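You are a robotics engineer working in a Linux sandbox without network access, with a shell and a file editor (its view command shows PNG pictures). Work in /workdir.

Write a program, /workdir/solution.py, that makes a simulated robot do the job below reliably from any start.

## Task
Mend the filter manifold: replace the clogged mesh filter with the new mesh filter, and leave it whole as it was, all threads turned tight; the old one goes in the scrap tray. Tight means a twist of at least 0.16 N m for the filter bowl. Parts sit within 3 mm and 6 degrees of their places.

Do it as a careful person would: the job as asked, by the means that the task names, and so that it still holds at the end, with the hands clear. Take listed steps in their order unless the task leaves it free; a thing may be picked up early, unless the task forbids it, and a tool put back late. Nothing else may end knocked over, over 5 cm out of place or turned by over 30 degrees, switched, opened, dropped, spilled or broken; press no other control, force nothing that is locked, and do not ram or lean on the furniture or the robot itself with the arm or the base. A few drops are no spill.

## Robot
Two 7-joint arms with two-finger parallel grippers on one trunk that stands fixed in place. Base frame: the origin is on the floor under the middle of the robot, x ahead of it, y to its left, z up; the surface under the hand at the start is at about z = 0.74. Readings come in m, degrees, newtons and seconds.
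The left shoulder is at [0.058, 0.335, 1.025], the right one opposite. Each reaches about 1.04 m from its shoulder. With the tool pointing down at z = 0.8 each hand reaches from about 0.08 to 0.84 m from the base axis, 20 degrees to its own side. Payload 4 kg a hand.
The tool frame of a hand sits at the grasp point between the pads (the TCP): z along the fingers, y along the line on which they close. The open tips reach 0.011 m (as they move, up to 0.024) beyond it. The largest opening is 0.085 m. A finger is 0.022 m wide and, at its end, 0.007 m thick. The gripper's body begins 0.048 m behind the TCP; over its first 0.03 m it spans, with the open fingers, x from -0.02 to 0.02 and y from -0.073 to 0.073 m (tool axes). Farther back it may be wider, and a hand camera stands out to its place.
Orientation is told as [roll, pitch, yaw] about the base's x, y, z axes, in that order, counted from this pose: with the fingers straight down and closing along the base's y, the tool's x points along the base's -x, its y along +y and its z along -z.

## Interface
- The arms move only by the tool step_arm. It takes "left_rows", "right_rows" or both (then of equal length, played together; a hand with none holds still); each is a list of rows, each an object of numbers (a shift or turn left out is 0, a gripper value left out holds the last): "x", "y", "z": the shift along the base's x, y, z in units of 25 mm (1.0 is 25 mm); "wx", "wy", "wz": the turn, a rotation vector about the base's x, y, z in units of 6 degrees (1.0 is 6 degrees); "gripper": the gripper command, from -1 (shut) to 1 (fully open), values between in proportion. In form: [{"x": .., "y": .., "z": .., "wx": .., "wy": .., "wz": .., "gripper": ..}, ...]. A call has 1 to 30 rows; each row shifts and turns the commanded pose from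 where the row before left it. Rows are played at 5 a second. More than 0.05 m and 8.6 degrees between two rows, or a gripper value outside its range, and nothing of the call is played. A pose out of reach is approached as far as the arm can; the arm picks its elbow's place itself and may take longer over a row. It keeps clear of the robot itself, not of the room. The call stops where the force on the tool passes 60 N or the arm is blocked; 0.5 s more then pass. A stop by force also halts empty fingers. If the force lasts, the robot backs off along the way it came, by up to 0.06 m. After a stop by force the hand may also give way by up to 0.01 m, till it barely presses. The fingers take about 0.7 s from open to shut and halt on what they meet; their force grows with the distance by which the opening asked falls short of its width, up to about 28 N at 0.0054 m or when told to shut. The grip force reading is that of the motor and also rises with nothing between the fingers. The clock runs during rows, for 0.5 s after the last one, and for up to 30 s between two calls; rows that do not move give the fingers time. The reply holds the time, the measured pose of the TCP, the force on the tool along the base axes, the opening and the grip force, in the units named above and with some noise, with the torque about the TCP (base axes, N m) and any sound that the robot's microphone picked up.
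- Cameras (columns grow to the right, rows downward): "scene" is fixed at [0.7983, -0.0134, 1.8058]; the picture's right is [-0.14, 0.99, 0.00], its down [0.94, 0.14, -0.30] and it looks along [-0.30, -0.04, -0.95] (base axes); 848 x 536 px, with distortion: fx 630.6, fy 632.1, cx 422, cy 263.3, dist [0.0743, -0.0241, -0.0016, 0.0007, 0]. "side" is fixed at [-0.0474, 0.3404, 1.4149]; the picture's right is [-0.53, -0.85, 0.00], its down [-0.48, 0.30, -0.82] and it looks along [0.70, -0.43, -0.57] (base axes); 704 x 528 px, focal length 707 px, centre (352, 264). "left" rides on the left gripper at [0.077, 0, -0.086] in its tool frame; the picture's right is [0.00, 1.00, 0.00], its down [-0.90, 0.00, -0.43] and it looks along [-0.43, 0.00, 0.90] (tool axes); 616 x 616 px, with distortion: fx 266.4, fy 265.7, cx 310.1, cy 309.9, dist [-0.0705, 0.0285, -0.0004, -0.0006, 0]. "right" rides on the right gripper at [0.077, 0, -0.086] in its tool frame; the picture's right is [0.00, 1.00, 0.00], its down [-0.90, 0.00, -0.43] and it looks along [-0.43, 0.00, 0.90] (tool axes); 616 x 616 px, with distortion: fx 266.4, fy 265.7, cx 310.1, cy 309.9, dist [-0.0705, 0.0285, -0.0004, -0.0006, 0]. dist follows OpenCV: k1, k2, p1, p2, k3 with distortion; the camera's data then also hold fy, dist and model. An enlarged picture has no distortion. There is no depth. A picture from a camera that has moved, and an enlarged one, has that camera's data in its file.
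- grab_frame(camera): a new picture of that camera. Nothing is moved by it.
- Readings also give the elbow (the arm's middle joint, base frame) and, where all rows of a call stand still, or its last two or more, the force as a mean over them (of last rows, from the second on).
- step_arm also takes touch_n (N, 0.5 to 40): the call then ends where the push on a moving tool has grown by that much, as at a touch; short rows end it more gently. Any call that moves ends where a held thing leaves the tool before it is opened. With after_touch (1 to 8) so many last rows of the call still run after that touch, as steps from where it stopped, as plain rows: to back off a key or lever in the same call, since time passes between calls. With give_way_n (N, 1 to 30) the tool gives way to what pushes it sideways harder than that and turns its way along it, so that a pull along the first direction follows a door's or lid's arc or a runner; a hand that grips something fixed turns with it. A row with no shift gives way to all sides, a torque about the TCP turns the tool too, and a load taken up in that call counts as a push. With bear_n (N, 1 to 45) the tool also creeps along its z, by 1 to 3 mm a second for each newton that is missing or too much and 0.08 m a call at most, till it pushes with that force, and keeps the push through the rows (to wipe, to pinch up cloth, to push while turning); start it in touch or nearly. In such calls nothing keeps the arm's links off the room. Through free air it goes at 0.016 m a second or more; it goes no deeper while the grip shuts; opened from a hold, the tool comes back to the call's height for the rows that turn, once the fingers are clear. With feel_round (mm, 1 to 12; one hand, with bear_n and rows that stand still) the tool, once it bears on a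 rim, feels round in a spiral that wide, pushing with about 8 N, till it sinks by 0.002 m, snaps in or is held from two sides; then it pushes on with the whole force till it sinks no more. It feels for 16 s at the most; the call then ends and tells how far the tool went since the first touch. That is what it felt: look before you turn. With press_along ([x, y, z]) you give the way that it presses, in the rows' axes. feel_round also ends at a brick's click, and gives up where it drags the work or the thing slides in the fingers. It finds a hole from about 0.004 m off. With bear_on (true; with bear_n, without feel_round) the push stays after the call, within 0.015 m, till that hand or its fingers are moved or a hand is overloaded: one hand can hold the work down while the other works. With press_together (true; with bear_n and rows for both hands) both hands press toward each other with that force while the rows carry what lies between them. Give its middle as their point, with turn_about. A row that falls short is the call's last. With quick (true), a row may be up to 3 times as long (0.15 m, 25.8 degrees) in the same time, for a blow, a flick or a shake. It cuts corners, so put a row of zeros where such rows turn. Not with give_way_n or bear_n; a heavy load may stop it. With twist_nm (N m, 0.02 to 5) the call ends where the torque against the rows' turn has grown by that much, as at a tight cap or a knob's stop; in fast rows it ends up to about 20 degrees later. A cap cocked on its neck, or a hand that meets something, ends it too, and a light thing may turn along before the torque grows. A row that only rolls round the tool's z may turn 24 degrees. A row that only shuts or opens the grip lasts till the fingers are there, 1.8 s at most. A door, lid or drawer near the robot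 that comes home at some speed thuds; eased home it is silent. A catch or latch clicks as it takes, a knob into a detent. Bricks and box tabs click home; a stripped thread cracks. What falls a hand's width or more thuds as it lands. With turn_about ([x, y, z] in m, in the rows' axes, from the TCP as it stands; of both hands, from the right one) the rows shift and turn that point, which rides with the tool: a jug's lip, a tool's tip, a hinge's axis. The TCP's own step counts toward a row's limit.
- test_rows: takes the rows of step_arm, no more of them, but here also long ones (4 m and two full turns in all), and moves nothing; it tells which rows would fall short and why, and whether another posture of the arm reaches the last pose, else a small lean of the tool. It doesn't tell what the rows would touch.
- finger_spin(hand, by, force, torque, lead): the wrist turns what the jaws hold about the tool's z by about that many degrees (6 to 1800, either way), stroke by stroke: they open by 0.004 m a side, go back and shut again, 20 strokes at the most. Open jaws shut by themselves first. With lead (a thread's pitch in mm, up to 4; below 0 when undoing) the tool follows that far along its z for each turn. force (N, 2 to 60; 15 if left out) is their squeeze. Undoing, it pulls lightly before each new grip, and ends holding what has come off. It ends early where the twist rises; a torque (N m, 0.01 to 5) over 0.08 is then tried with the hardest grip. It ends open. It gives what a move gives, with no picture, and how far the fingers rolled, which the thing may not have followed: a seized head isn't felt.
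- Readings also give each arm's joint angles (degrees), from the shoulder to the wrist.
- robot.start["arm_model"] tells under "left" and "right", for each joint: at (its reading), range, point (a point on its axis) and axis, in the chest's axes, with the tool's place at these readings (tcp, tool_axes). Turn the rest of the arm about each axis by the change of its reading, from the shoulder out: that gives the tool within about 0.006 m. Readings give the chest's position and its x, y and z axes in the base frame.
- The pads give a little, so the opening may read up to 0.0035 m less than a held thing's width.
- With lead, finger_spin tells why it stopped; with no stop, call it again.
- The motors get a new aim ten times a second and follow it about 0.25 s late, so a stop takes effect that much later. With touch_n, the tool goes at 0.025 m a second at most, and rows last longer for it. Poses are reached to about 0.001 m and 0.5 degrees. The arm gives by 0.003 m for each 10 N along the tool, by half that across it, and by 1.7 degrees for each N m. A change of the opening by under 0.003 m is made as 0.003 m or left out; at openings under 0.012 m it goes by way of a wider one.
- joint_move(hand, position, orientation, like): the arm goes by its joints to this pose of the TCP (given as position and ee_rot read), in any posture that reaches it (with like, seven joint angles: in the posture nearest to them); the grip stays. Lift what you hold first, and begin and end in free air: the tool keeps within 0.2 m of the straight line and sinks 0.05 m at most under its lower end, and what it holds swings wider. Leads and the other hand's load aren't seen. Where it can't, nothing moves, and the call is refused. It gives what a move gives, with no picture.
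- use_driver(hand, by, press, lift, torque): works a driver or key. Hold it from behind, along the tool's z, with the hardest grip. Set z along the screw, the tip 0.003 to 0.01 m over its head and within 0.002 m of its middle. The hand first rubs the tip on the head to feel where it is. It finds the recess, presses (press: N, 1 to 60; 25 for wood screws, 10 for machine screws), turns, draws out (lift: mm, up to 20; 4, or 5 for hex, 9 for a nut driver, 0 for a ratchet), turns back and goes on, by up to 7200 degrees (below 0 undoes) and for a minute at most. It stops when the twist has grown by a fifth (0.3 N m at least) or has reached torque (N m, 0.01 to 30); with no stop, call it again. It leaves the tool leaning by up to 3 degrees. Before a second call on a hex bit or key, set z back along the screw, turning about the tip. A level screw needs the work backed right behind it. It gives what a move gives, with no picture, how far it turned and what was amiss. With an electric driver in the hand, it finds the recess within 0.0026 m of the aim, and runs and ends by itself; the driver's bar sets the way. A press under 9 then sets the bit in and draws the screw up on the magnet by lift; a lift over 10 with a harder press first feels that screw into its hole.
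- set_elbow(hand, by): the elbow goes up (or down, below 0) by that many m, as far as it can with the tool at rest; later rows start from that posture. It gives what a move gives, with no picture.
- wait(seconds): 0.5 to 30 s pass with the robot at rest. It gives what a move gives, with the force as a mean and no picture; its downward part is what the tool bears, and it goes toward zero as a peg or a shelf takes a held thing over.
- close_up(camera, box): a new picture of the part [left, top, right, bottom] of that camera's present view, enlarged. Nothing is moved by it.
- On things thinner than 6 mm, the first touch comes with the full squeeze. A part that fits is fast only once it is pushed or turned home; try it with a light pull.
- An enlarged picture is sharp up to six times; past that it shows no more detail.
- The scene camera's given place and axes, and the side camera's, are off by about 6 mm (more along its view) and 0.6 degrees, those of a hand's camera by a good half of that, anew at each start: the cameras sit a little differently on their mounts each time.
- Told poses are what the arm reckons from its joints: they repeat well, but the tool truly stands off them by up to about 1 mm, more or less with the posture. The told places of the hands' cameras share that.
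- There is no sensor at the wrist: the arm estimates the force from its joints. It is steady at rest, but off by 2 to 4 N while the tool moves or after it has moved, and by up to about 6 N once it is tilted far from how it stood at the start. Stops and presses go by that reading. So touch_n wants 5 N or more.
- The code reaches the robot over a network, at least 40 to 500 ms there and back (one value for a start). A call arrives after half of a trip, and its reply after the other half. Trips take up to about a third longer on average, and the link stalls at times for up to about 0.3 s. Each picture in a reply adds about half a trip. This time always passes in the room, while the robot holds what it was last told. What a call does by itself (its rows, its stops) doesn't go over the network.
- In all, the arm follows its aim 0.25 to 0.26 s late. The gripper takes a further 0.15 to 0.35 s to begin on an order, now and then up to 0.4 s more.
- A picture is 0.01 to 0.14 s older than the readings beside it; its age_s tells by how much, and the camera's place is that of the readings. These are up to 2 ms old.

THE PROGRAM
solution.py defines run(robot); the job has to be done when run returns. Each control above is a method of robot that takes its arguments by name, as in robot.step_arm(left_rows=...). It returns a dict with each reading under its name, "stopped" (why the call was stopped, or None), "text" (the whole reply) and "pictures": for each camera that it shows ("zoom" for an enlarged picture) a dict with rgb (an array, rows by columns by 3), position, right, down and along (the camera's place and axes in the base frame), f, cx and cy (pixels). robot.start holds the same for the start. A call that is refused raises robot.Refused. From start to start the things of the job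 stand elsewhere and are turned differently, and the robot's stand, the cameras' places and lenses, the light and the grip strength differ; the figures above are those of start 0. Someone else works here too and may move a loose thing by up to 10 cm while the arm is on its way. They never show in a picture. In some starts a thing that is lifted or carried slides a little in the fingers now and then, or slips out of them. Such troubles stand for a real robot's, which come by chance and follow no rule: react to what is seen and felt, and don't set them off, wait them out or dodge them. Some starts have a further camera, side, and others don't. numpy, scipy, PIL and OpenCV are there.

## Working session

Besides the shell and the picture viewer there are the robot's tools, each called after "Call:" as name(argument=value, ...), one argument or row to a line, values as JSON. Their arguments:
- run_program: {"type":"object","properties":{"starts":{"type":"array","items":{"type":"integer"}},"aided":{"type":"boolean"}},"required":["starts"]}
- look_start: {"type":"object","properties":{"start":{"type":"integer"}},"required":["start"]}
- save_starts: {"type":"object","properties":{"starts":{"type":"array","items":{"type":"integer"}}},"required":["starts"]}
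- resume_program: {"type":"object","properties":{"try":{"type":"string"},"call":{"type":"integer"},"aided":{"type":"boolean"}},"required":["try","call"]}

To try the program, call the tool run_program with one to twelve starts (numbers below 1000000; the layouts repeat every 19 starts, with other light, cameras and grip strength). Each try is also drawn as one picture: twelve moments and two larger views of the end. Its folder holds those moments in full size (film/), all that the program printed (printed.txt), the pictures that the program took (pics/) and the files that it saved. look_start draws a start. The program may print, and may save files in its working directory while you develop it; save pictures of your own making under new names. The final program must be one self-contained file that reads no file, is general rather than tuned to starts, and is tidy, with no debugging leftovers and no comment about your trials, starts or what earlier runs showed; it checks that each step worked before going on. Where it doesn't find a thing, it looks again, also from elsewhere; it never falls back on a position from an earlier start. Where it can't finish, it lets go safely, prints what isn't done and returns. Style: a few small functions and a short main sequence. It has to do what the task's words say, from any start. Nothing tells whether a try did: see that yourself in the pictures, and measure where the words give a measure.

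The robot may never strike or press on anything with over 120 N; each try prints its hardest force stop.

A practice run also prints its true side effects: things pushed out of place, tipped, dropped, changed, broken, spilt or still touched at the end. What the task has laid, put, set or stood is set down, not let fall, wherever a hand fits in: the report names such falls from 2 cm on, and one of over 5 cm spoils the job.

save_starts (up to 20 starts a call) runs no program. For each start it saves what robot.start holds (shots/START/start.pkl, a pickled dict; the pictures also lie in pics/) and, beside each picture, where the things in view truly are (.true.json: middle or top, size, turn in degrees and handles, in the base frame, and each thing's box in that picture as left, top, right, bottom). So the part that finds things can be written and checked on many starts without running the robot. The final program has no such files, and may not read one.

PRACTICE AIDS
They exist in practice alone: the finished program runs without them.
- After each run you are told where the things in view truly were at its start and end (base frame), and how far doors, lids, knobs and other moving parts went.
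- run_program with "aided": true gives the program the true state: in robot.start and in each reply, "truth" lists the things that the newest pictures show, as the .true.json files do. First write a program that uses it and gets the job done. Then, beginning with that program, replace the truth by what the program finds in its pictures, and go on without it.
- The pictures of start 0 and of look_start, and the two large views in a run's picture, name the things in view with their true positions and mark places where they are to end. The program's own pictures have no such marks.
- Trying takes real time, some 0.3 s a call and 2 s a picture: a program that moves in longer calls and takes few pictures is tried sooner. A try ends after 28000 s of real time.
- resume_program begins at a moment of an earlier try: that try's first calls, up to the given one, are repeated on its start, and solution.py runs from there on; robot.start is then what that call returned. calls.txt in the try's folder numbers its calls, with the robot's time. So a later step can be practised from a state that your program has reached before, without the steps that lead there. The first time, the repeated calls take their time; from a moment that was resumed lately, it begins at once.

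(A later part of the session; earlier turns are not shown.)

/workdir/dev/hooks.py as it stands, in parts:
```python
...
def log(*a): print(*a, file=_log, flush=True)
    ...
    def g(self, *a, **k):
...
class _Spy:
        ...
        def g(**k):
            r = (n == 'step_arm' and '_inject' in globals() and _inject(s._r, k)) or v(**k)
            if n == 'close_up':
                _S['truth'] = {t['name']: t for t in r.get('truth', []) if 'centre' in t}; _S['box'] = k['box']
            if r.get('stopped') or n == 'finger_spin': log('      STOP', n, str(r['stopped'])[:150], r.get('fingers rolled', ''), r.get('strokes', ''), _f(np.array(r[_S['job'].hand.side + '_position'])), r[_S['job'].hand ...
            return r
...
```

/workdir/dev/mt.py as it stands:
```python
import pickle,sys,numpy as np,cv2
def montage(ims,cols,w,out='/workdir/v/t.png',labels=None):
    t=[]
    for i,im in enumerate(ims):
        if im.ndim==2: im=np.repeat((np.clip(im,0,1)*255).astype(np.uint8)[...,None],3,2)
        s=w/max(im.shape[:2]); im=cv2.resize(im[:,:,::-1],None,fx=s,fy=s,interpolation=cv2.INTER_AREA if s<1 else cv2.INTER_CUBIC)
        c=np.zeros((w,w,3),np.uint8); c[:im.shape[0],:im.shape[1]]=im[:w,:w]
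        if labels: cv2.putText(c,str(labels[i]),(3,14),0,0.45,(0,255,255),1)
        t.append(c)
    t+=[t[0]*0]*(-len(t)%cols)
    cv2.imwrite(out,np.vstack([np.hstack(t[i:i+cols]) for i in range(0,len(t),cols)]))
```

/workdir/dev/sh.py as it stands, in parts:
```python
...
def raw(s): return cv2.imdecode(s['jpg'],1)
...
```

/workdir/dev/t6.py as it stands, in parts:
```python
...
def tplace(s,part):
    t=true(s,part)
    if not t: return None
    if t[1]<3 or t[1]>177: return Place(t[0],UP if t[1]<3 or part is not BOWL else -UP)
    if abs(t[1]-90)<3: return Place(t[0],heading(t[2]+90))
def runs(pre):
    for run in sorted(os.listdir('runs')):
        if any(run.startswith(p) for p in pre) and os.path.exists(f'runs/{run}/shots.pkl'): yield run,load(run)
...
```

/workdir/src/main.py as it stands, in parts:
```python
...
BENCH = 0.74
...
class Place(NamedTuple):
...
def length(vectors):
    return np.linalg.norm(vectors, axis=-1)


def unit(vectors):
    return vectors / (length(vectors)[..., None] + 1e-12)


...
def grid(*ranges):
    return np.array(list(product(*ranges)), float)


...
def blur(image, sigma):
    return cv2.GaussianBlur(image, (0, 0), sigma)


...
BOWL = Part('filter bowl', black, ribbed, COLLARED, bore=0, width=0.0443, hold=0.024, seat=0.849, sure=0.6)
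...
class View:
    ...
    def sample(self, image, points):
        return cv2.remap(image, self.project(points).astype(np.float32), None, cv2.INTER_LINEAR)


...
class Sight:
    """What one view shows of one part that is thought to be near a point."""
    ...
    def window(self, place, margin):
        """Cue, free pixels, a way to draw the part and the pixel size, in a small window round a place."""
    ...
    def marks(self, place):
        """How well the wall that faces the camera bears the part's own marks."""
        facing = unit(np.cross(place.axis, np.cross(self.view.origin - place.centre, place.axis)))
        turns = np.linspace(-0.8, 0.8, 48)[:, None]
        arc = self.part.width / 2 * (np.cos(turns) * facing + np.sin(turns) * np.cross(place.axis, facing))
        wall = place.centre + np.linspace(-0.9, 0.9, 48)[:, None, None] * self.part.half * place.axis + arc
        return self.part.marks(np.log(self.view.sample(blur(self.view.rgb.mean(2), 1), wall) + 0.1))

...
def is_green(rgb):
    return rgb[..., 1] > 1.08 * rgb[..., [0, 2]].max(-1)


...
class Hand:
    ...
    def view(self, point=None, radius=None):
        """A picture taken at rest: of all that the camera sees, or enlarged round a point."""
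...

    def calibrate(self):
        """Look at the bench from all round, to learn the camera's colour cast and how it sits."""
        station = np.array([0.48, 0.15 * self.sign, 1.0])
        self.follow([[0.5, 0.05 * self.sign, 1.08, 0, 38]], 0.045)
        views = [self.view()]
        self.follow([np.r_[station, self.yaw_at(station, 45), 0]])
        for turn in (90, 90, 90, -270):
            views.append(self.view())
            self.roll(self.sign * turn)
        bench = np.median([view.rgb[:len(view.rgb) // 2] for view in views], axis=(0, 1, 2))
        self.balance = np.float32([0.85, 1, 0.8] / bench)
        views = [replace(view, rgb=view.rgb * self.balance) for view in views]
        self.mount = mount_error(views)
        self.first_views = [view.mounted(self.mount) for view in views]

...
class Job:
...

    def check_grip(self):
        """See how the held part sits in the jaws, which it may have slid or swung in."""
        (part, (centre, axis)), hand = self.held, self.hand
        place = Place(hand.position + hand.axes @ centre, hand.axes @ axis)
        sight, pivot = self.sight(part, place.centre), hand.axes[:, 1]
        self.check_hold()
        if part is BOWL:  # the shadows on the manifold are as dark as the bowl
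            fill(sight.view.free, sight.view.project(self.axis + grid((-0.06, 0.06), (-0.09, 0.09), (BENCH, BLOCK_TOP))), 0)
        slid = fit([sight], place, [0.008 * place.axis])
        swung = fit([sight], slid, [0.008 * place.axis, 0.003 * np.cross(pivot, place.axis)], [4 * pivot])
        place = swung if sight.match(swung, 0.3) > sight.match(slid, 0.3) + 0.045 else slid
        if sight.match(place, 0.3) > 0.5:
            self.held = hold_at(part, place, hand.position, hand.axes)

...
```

```bash
cd /workdir && cat dev/sh.py dev/t4.py dev/t6.py dev/ed.py; ls shots | head -30; cat shots/0/*.true.json 2>/dev/null | head -5; ls shots/0
```

```text
import sys,time,pickle,glob; sys.path.insert(0,'src'); sys.path.insert(0,'dev')
from main import *
import main
from mt import montage
PARTS={p.name:p for p in (NEW,OLD,SPRING,BOWL)}
def load(run): return pickle.load(open(f'runs/{run}/shots.pkl','rb'))
def raw(s): return cv2.imdecode(s['jpg'],1)
def view(s): return View(s['origin'],s['axes'],s['focal'],s['middle'],(raw(s)*s['balance']).astype(np.float32),cv2.imdecode(s['free'],0).astype(np.float32))
def true(s,part):
    t=s['truth'].get(part.name)
    return t and (np.array(t['centre']),t['tilt'],t['yaw'])
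def overlay(s,part,place,im=None,col=(255,0,0)):
    im=raw(s).copy() if im is None else im; v=view(s)
    d=draw(part,place,v,np.zeros(2),im.shape[:2])
    im[cv2.morphologyEx(d,cv2.MORPH_GRADIENT,np.ones((2,2)))>0.1]=col
    im[cv2.morphologyEx(v.free,cv2.MORPH_GRADIENT,np.ones((2,2)))>0.1]=(255,255,0)
    return im
if __name__=='__main__':
    ims=[];lab=[]
    for a in sys.argv[3:]:
        run,ids=a.split(':'); D=load(run)['shots']
        for i in map(int,ids.split(',')):
            s=D[i]; lab.append(f'{run} #{i} {s["caller"]}')
            if 'part' in s:
                p=PARTS[s['part']]; t=true(s,p)
                ims+=[overlay(s,p,Place(t[0],UP)) if t and t[1]<20 else raw(s),Sight(p,view(s),s['args'][0]).cue]; lab.append('')
            else: ims.append(raw(s))
    montage(ims,int(sys.argv[1]),int(sys.argv[2]),labels=lab)
import sys; sys.path.insert(0,'dev')
from sh import *
run,name,ids=sys.argv[1],sys.argv[2],list(map(int,sys.argv[3].split(',')))
part={'s':SPRING,'n':NEW,'o':OLD,'b':BOWL}[name]; D=load(run); H=cv2.imdecode(D['fixtures'],-1).astype(np.float32)/1e4
ims=[]
for i in ids:
    s=D['shots'][i]; v=view(s); t0=time.time(); sg=Sight(part,v,s['args'][0]); G=list(sg.guesses(H)); t=true(s,part)
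    print(i,s['caller'],np.round(s['pose'],2),'px %.2f'%(sg.pixel*1e3),'true',t,'cpu %.1f'%(time.time()-t0))
    im=raw(s).copy()
    for g in G:
        if sg.match(g)>.2:
            f=fit_resting([sg],g); print('    ',np.round(g.centre,3),np.round(g.axis,1),'m %.2f'%sg.match(g),'->',np.round(f.centre,3),'m %.2f marks %.2f'%(sg.match(f),sg.marks(f)))
    ims+=[im,sg.cue]
montage(ims,4,450)
import sys; sys.path.insert(0,'dev')
from sh import *
import os
def tplace(s,part):
    t=true(s,part)
    if not t: return None
    if t[1]<3 or t[1]>177: return Place(t[0],UP if t[1]<3 or part is not BOWL else -UP)
    if abs(t[1]-90)<3: return Place(t[0],heading(t[2]+90))
def runs(pre):
    for run in sorted(os.listdir('runs')):
        if any(run.startswith(p) for p in pre) and os.path.exists(f'runs/{run}/shots.pkl'): yield run,load(run)
if __name__=='__main__':
  for run,D in runs(sys.argv[1:]):
    R={NEW:[],OLD:[]}
    for s in D['shots']:
        part=PARTS.get(s.get('part'))
        if part not in R: continue
        p=tplace(s,part)
        if not p or length(p.centre-s['args'][0])>.02: continue
        got=[]; probe=replace(part,marks=lambda w:got.append(w))
        sg=Sight(probe,view(s),s['args'][0])
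        if sg.match(p)<.5: continue
        sg.marks(p); w=got[0][12:-8]
        R[part].append((np.abs(blur(w,1)-blur(w,3)).mean(),np.percentile(np.exp(w)-.1,75),blur(w,1.5).std(0).mean(),np.abs(np.diff(blur(w,1.2),axis=0)).mean()*10))
    print(run[-7:],*[p.name[:3]+' n%d '%len(r)+' '.join('%.3f-%.3f'%(a,b) for a,b in zip(np.min(r,0),np.max(r,0)))+' |' for p,r in R.items() if r])
import re
class Ed:
    def __init__(s,p='/workdir/src/main.py'): s.p=p; s.t=open(p).read()
    def rep(s,a,b):
        assert s.t.count(a)==1,(s.t.count(a),a); s.t=s.t.replace(a,b)
    def fn(s,name,new,indent=0):
        """replace def `name` (at this indent) by new text"""
        pad=' '*indent
        m=list(re.finditer(r'^%sdef %s\(.*?\n(?=\n+(?:%s[^ \n]|[^ \n])|\Z)'%(pad,name,pad),s.t,re.S|re.M)); assert len(m)==1,(name,len(m))
        a,b=m[0].span(); new=new.strip('\n')
        s.t=s.t[:a]+(new+'\n' if new else '')+(s.t[b:] if new else s.t[b:].lstrip('\n'))
    def save(s): compile(s.t,'m','exec'); open(s.p,'w').write(s.t)
0
1
10
11
12
13
14
15
16
17
18
2
3
4
5
6
7
8
9
pics
start.pkl
```

```bash
cd /workdir && cat > dev/t7.py <<'EOF'
import sys; sys.path.insert(0,'dev')
from t6 import *
ims=[];lab=[]
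xs,ys=np.arange(-0.1,1.3,0.004),np.arange(1.1,-1.1,-0.004)
P=np.dstack(np.broadcast_arrays(xs[::-1,None],ys[None,:],BENCH))
for run,D in runs(sys.argv[1:]):
    V=[view(s) for s in D['shots'][:5]]
    acc=np.zeros(P.shape,np.float32); n=np.zeros(P.shape[:2],np.float32)
    for v,s in zip(V,D['shots']):
        f=v.sample(v.free,P)>.99; acc+=v.sample(raw(s).astype(np.float32),P)*f[...,None]; n+=f
    im=(acc/np.maximum(n,1)[...,None]).astype(np.uint8).copy()
    for x in np.arange(0,1.3,.2): cv2.line(im,(0,int((xs[-1]-x)/.004)),(8,int((xs[-1]-x)/.004)),(255,255,0))
    for y in np.arange(-1,1.1,.2): cv2.line(im,(int((1.1-y)/.004),0),(int((1.1-y)/.004),8),(255,255,0))
    ims.append(im); lab.append(run)
W=np.vstack([np.hstack(ims[i:i+3]) for i in range(0,12,3)]); cv2.imwrite('v/t.png',W[...,::-1])
EOF
python dev/t7.py 013
```

```text
(no output)
```

View /workdir/v/t.png

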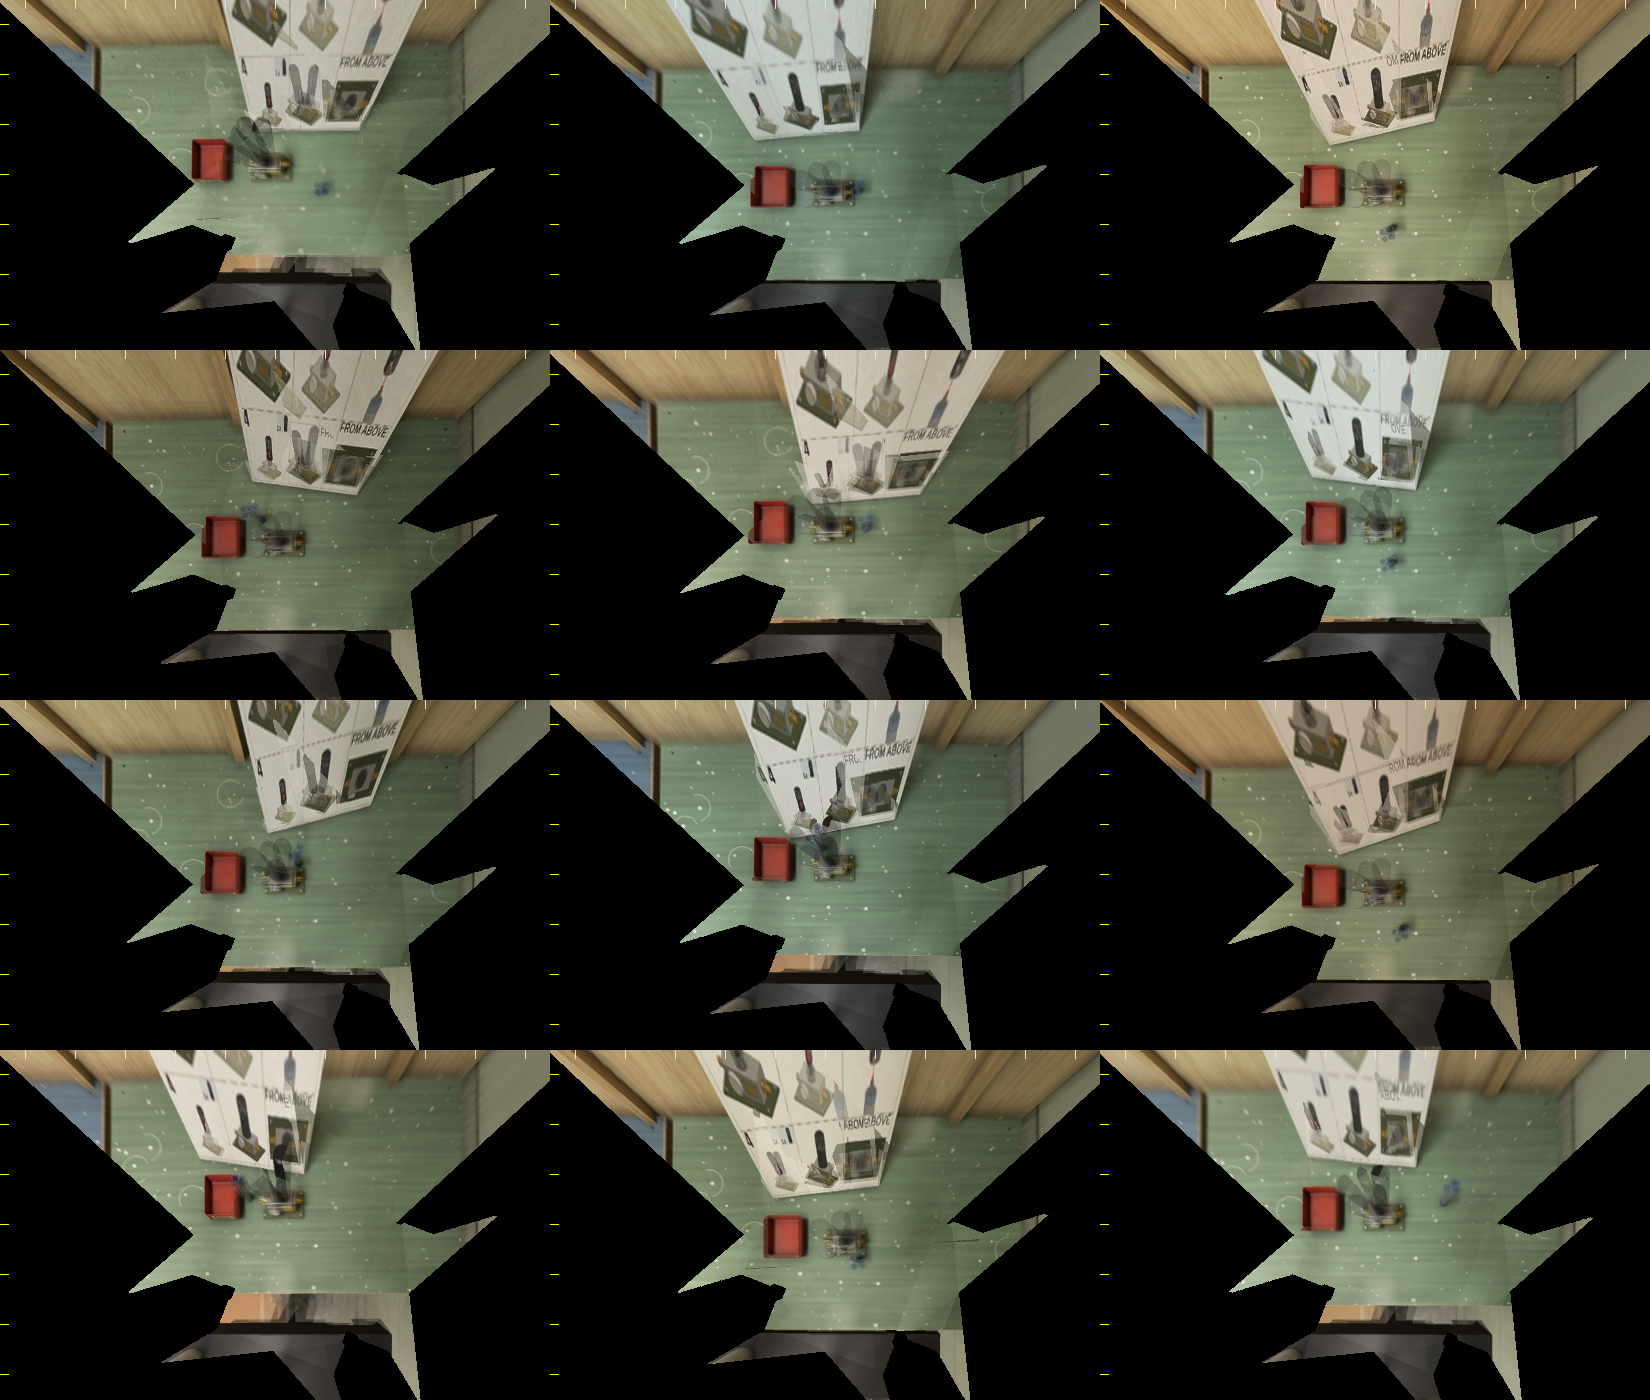

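```bash
cd /workdir && cat > dev/t8.py <<'EOF'
import sys; sys.path.insert(0,'dev')
from t6 import *
def best_run(votes):
    total=np.r_[0,np.cumsum(votes)]
    last=(total-np.minimum.accumulate(total)).argmax()
    return total[:last+1].argmin(),last
def see_bench(views):
    xs,ys=np.arange(0,1.3,0.005),np.arange(-1,1,0.005)
    cells=grid(xs,ys,[BENCH]).reshape(len(xs),len(ys),3)
    votes=sum(v.sample((2*is_green(blur(v.rgb,2))-1).astype(np.float32)*v.free,cells) for v in views).clip(-1,1)
    a,b=best_run(votes[:,np.abs(ys)<0.6].sum(1)); c,d=best_run(votes[a:b].sum(0))
    return xs[[a,b-1]],ys[[c,d-1]],votes
ims=[]
for run,D in runs(sys.argv[1:]):
    if D['shots'][0]['caller']!='calibrate' or D['axis'] is None: continue
    V=[view(s) for s in D['shots'][:5]]
    b=D['shots'][5]['balance']; V=[replace(v,rgb=v.rgb*b) for v in V]
    x,y,votes=see_bench(V); print(run,np.round(x,3),np.round(y,3),np.round(D['axis'][:2],3),np.round([x[0]-D['axis'][0],x[1]-x[0],y[1]-y[0]],3))
    ims.append(np.uint8(127+127*votes[::-1,::-1]))
cv2.imwrite('v/t.png',np.vstack([np.hstack(ims[i:i+4]) for i in range(0,len(ims)-3,4)]))
EOF
python dev/t8.py 011 013
```

```text
011_start20 [0.28  1.005] [-0.75   0.655] [ 0.626 -0.036] [-0.346  0.725  1.405]
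011_start21 [0.18 0.99] [-0.745  0.665] [ 0.525 -0.036] [-0.345  0.81   1.41 ]
011_start22 [0.33  1.125] [-0.76   0.665] [ 0.675 -0.036] [-0.345  0.795  1.425]
011_start23 [0.18 0.93] [-0.785  0.62 ] [ 0.526 -0.085] [-0.346  0.75   1.405]
011_start24 [0.285 1.035] [-0.75  0.64] [ 0.626 -0.035] [-0.341  0.75   1.39 ]
011_start25 [0.28 1.03] [-0.74  0.65] [ 0.625 -0.036] [-0.345  0.75   1.39 ]
011_start26 [0.225 1.065] [-0.855  0.575] [ 0.575 -0.135] [-0.35  0.84  1.43]
011_start27 [0.24 0.94] [-0.675  0.695] [0.575 0.015] [-0.335  0.7    1.37 ]
011_start28 [0.18  0.815] [-0.69  0.6 ] [0.525 0.013] [-0.345  0.635  1.29 ]
011_start29 [0.33 1.17] [-1.     0.555] [ 0.674 -0.137] [-0.344  0.84   1.555]
011_start30 [0.23  0.955] [-0.84  0.57] [ 0.576 -0.135] [-0.346  0.725  1.41 ]
011_start31 [0.23 1.01] [-0.62  0.76] [0.575 0.064] [-0.345  0.78   1.38 ]
013_start32 [0.28  1.005] [-0.7    0.695] [0.625 0.015] [-0.345  0.725  1.395]
013_start33 [0.18 0.95] [-0.735  0.65 ] [ 0.525 -0.035] [-0.345  0.77   1.385]
013_start34 [0.18 0.99] [-0.74  0.66] [ 0.525 -0.035] [-0.345  0.81   1.4  ]
013_start35 [0.18  0.965] [-0.735  0.645] [ 0.524 -0.035] [-0.344  0.785  1.38 ]
013_start36 [0.23 0.91] [-0.75  0.67] [ 0.575 -0.035] [-0.345  0.68   1.42 ]
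013_start37 [0.235 0.98 ] [-0.75  0.65] [ 0.575 -0.035] [-0.34   0.745  1.4  ]
013_start38 [0.235 1.04 ] [-0.735  0.65 ] [ 0.575 -0.035] [-0.34   0.805  1.385]
013_start39 [0.28 1.01] [-0.74  0.66] [ 0.625 -0.035] [-0.345  0.73   1.4  ]
013_start40 [0.185 0.965] [-0.735  0.65 ] [ 0.525 -0.035] [-0.34   0.78   1.385]
013_start41 [0.33  1.125] [-0.755  0.655] [ 0.269 -0.13 ] [0.061 0.795 1.41 ]
013_start42 [0.18 0.93] [-0.795  0.61 ] [ 0.525 -0.084] [-0.345  0.75   1.405]
013_start43 [0.28 1.03] [-0.74  0.67] [ 0.626 -0.035] [-0.346  0.75   1.41 ]
```

View /workdir/v/t.png

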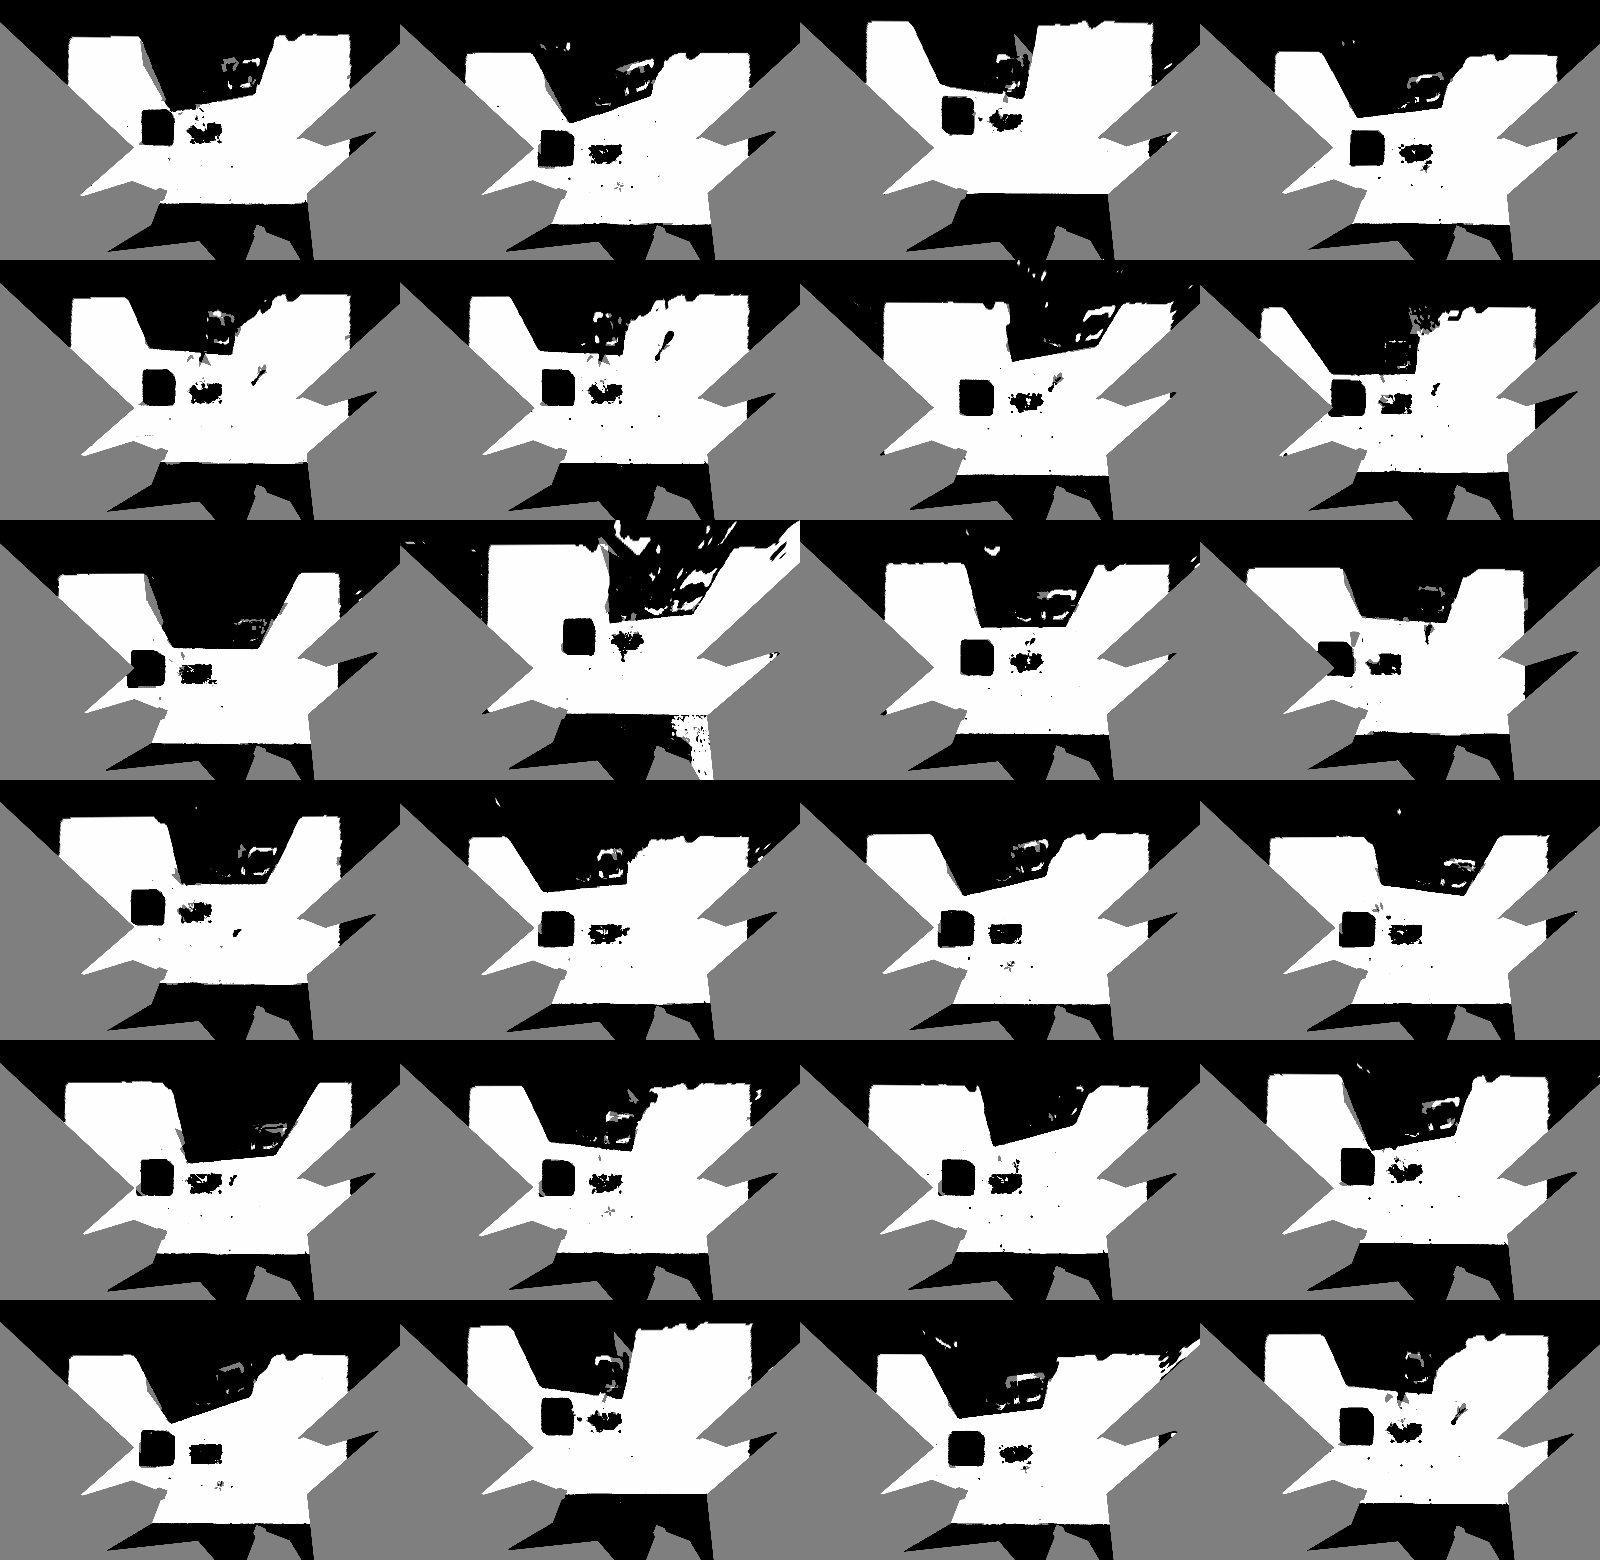

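```bash
cd /workdir && cat > dev/t9.py <<'EOF'
import sys; sys.path.insert(0,'dev')
from t6 import *
import re
def m2(sg,place,ring,must=.85):
    cue,free,model,pixel=sg.window(place,ring+.002); drawn=model(place)
    near=cv2.dilate(drawn,np.ones((3,3)),iterations=max(1,round(ring/pixel)))>0
    union=(np.maximum(cue,drawn)*free*near).sum()
    return (np.minimum(cue,drawn)*free).sum()/max(union,must*drawn.sum(),1)
T={}
for run,D in runs(sys.argv[1:]):
    S=D['shots']
    for i,s in enumerate(S):
        if s.get('part')!=BOWL.name or s['caller']=='check_grip': continue
        p=tplace(s,BOWL)
        if not p or length(p.centre-s['args'][0])>.03: continue
        sg=Sight(BOWL,view(s),s['args'][0])
        if not p.stands: p=max([p,Place(p.centre,-p.axis)],key=sg.marks)
        must=.5 if s['caller']=='glance' else .85
        T.setdefault(s['caller']+('' if p.stands else '-lying'),[]).append([m2(sg,p,r,must) for r in (.004,.008,.012)])
    for l in open(f'runs/{run}/log.txt'):
        m=re.search(r'recognise #(\d+) P\(\[(.*?)\]\|\[(.*?)\]\) belief (\S+) \[(.*?)\] err \[(.*?)\]',l)
        if m and S[int(m[1])].get('part')==BOWL.name and length(np.array(m[6].split(),float))>20:
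            f=lambda t:np.array([float(x.replace('-.','-0.') if x not in('.','-.') else 0) for x in t.split()])
            p=Place(f(m[2]),unit(f(m[3]))); n=m[5].count('(')
            sg=[Sight(BOWL,view(s),s['args'][0]) for s in S[int(m[1])-n+1:int(m[1])+1]]
            print(run,m[1],p.centre,m[4],[np.round(np.mean(sorted(m2(g,p,r)*(.4+.6*g.marks(p)) for g in sg)[-2:]),2) for r in (.004,.008,.012)])
for k,v in T.items(): print(k,len(v),*[np.round(np.percentile(v,q,axis=0),2) for q in (0,3,10,50)])
EOF
python dev/t9.py 009 010 011 013
```

```text
013_start32 27 [ 0.2012 -0.0735  0.8083] 0.67 [np.float32(0.66), np.float32(0.58), np.float32(0.51)]
013_start32 109 [ 0.2167 -0.0317  0.9094] 0.54 [np.float32(0.53), np.float32(0.52), np.float32(0.48)]
013_start32 114 [ 0.1676 -0.2444  0.8023] 0.81 [np.float32(0.81), np.float32(0.7), np.float32(0.63)]
013_start34 33 [ 0.1647 -0.1298  0.8703] 0.70 [np.float32(0.71), np.float32(0.57), np.float32(0.49)]
013_start38 52 [ 0.1879 -0.0261  0.8375] 0.64 [np.float32(0.64), np.float32(0.55), np.float32(0.48)]
013_start41 9 [ 0.269  -0.1298  0.8094] 0.67 [np.float32(0.68), np.float32(0.6), np.float32(0.54)]
013_start42 22 [ 0.1475 -0.2047  0.7708] 0.79 [np.float32(0.79), np.float32(0.69), np.float32(0.61)]
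_sight2 71 [0.74 0.7  0.69] [0.74 0.74 0.73] [0.83 0.77 0.74] [0.88 0.83 0.81]
inspect 136 [0.47 0.47 0.47] [0.65 0.62 0.6 ] [0.75 0.71 0.69] [0.87 0.82 0.78]
glance 79 [0.52 0.51 0.51] [0.71 0.71 0.71] [0.85 0.81 0.77] [0.89 0.86 0.83]
find_again 40 [0.78 0.75 0.72] [0.8  0.77 0.73] [0.83 0.78 0.73] [0.86 0.8  0.77]
inspect-lying 20 [0.8  0.73 0.69] [0.8  0.74 0.7 ] [0.8  0.75 0.71] [0.85 0.82 0.81]
glance-lying 4 [0.79 0.77 0.75] [0.79 0.78 0.75] [0.81 0.78 0.76] [0.85 0.8  0.77]
```

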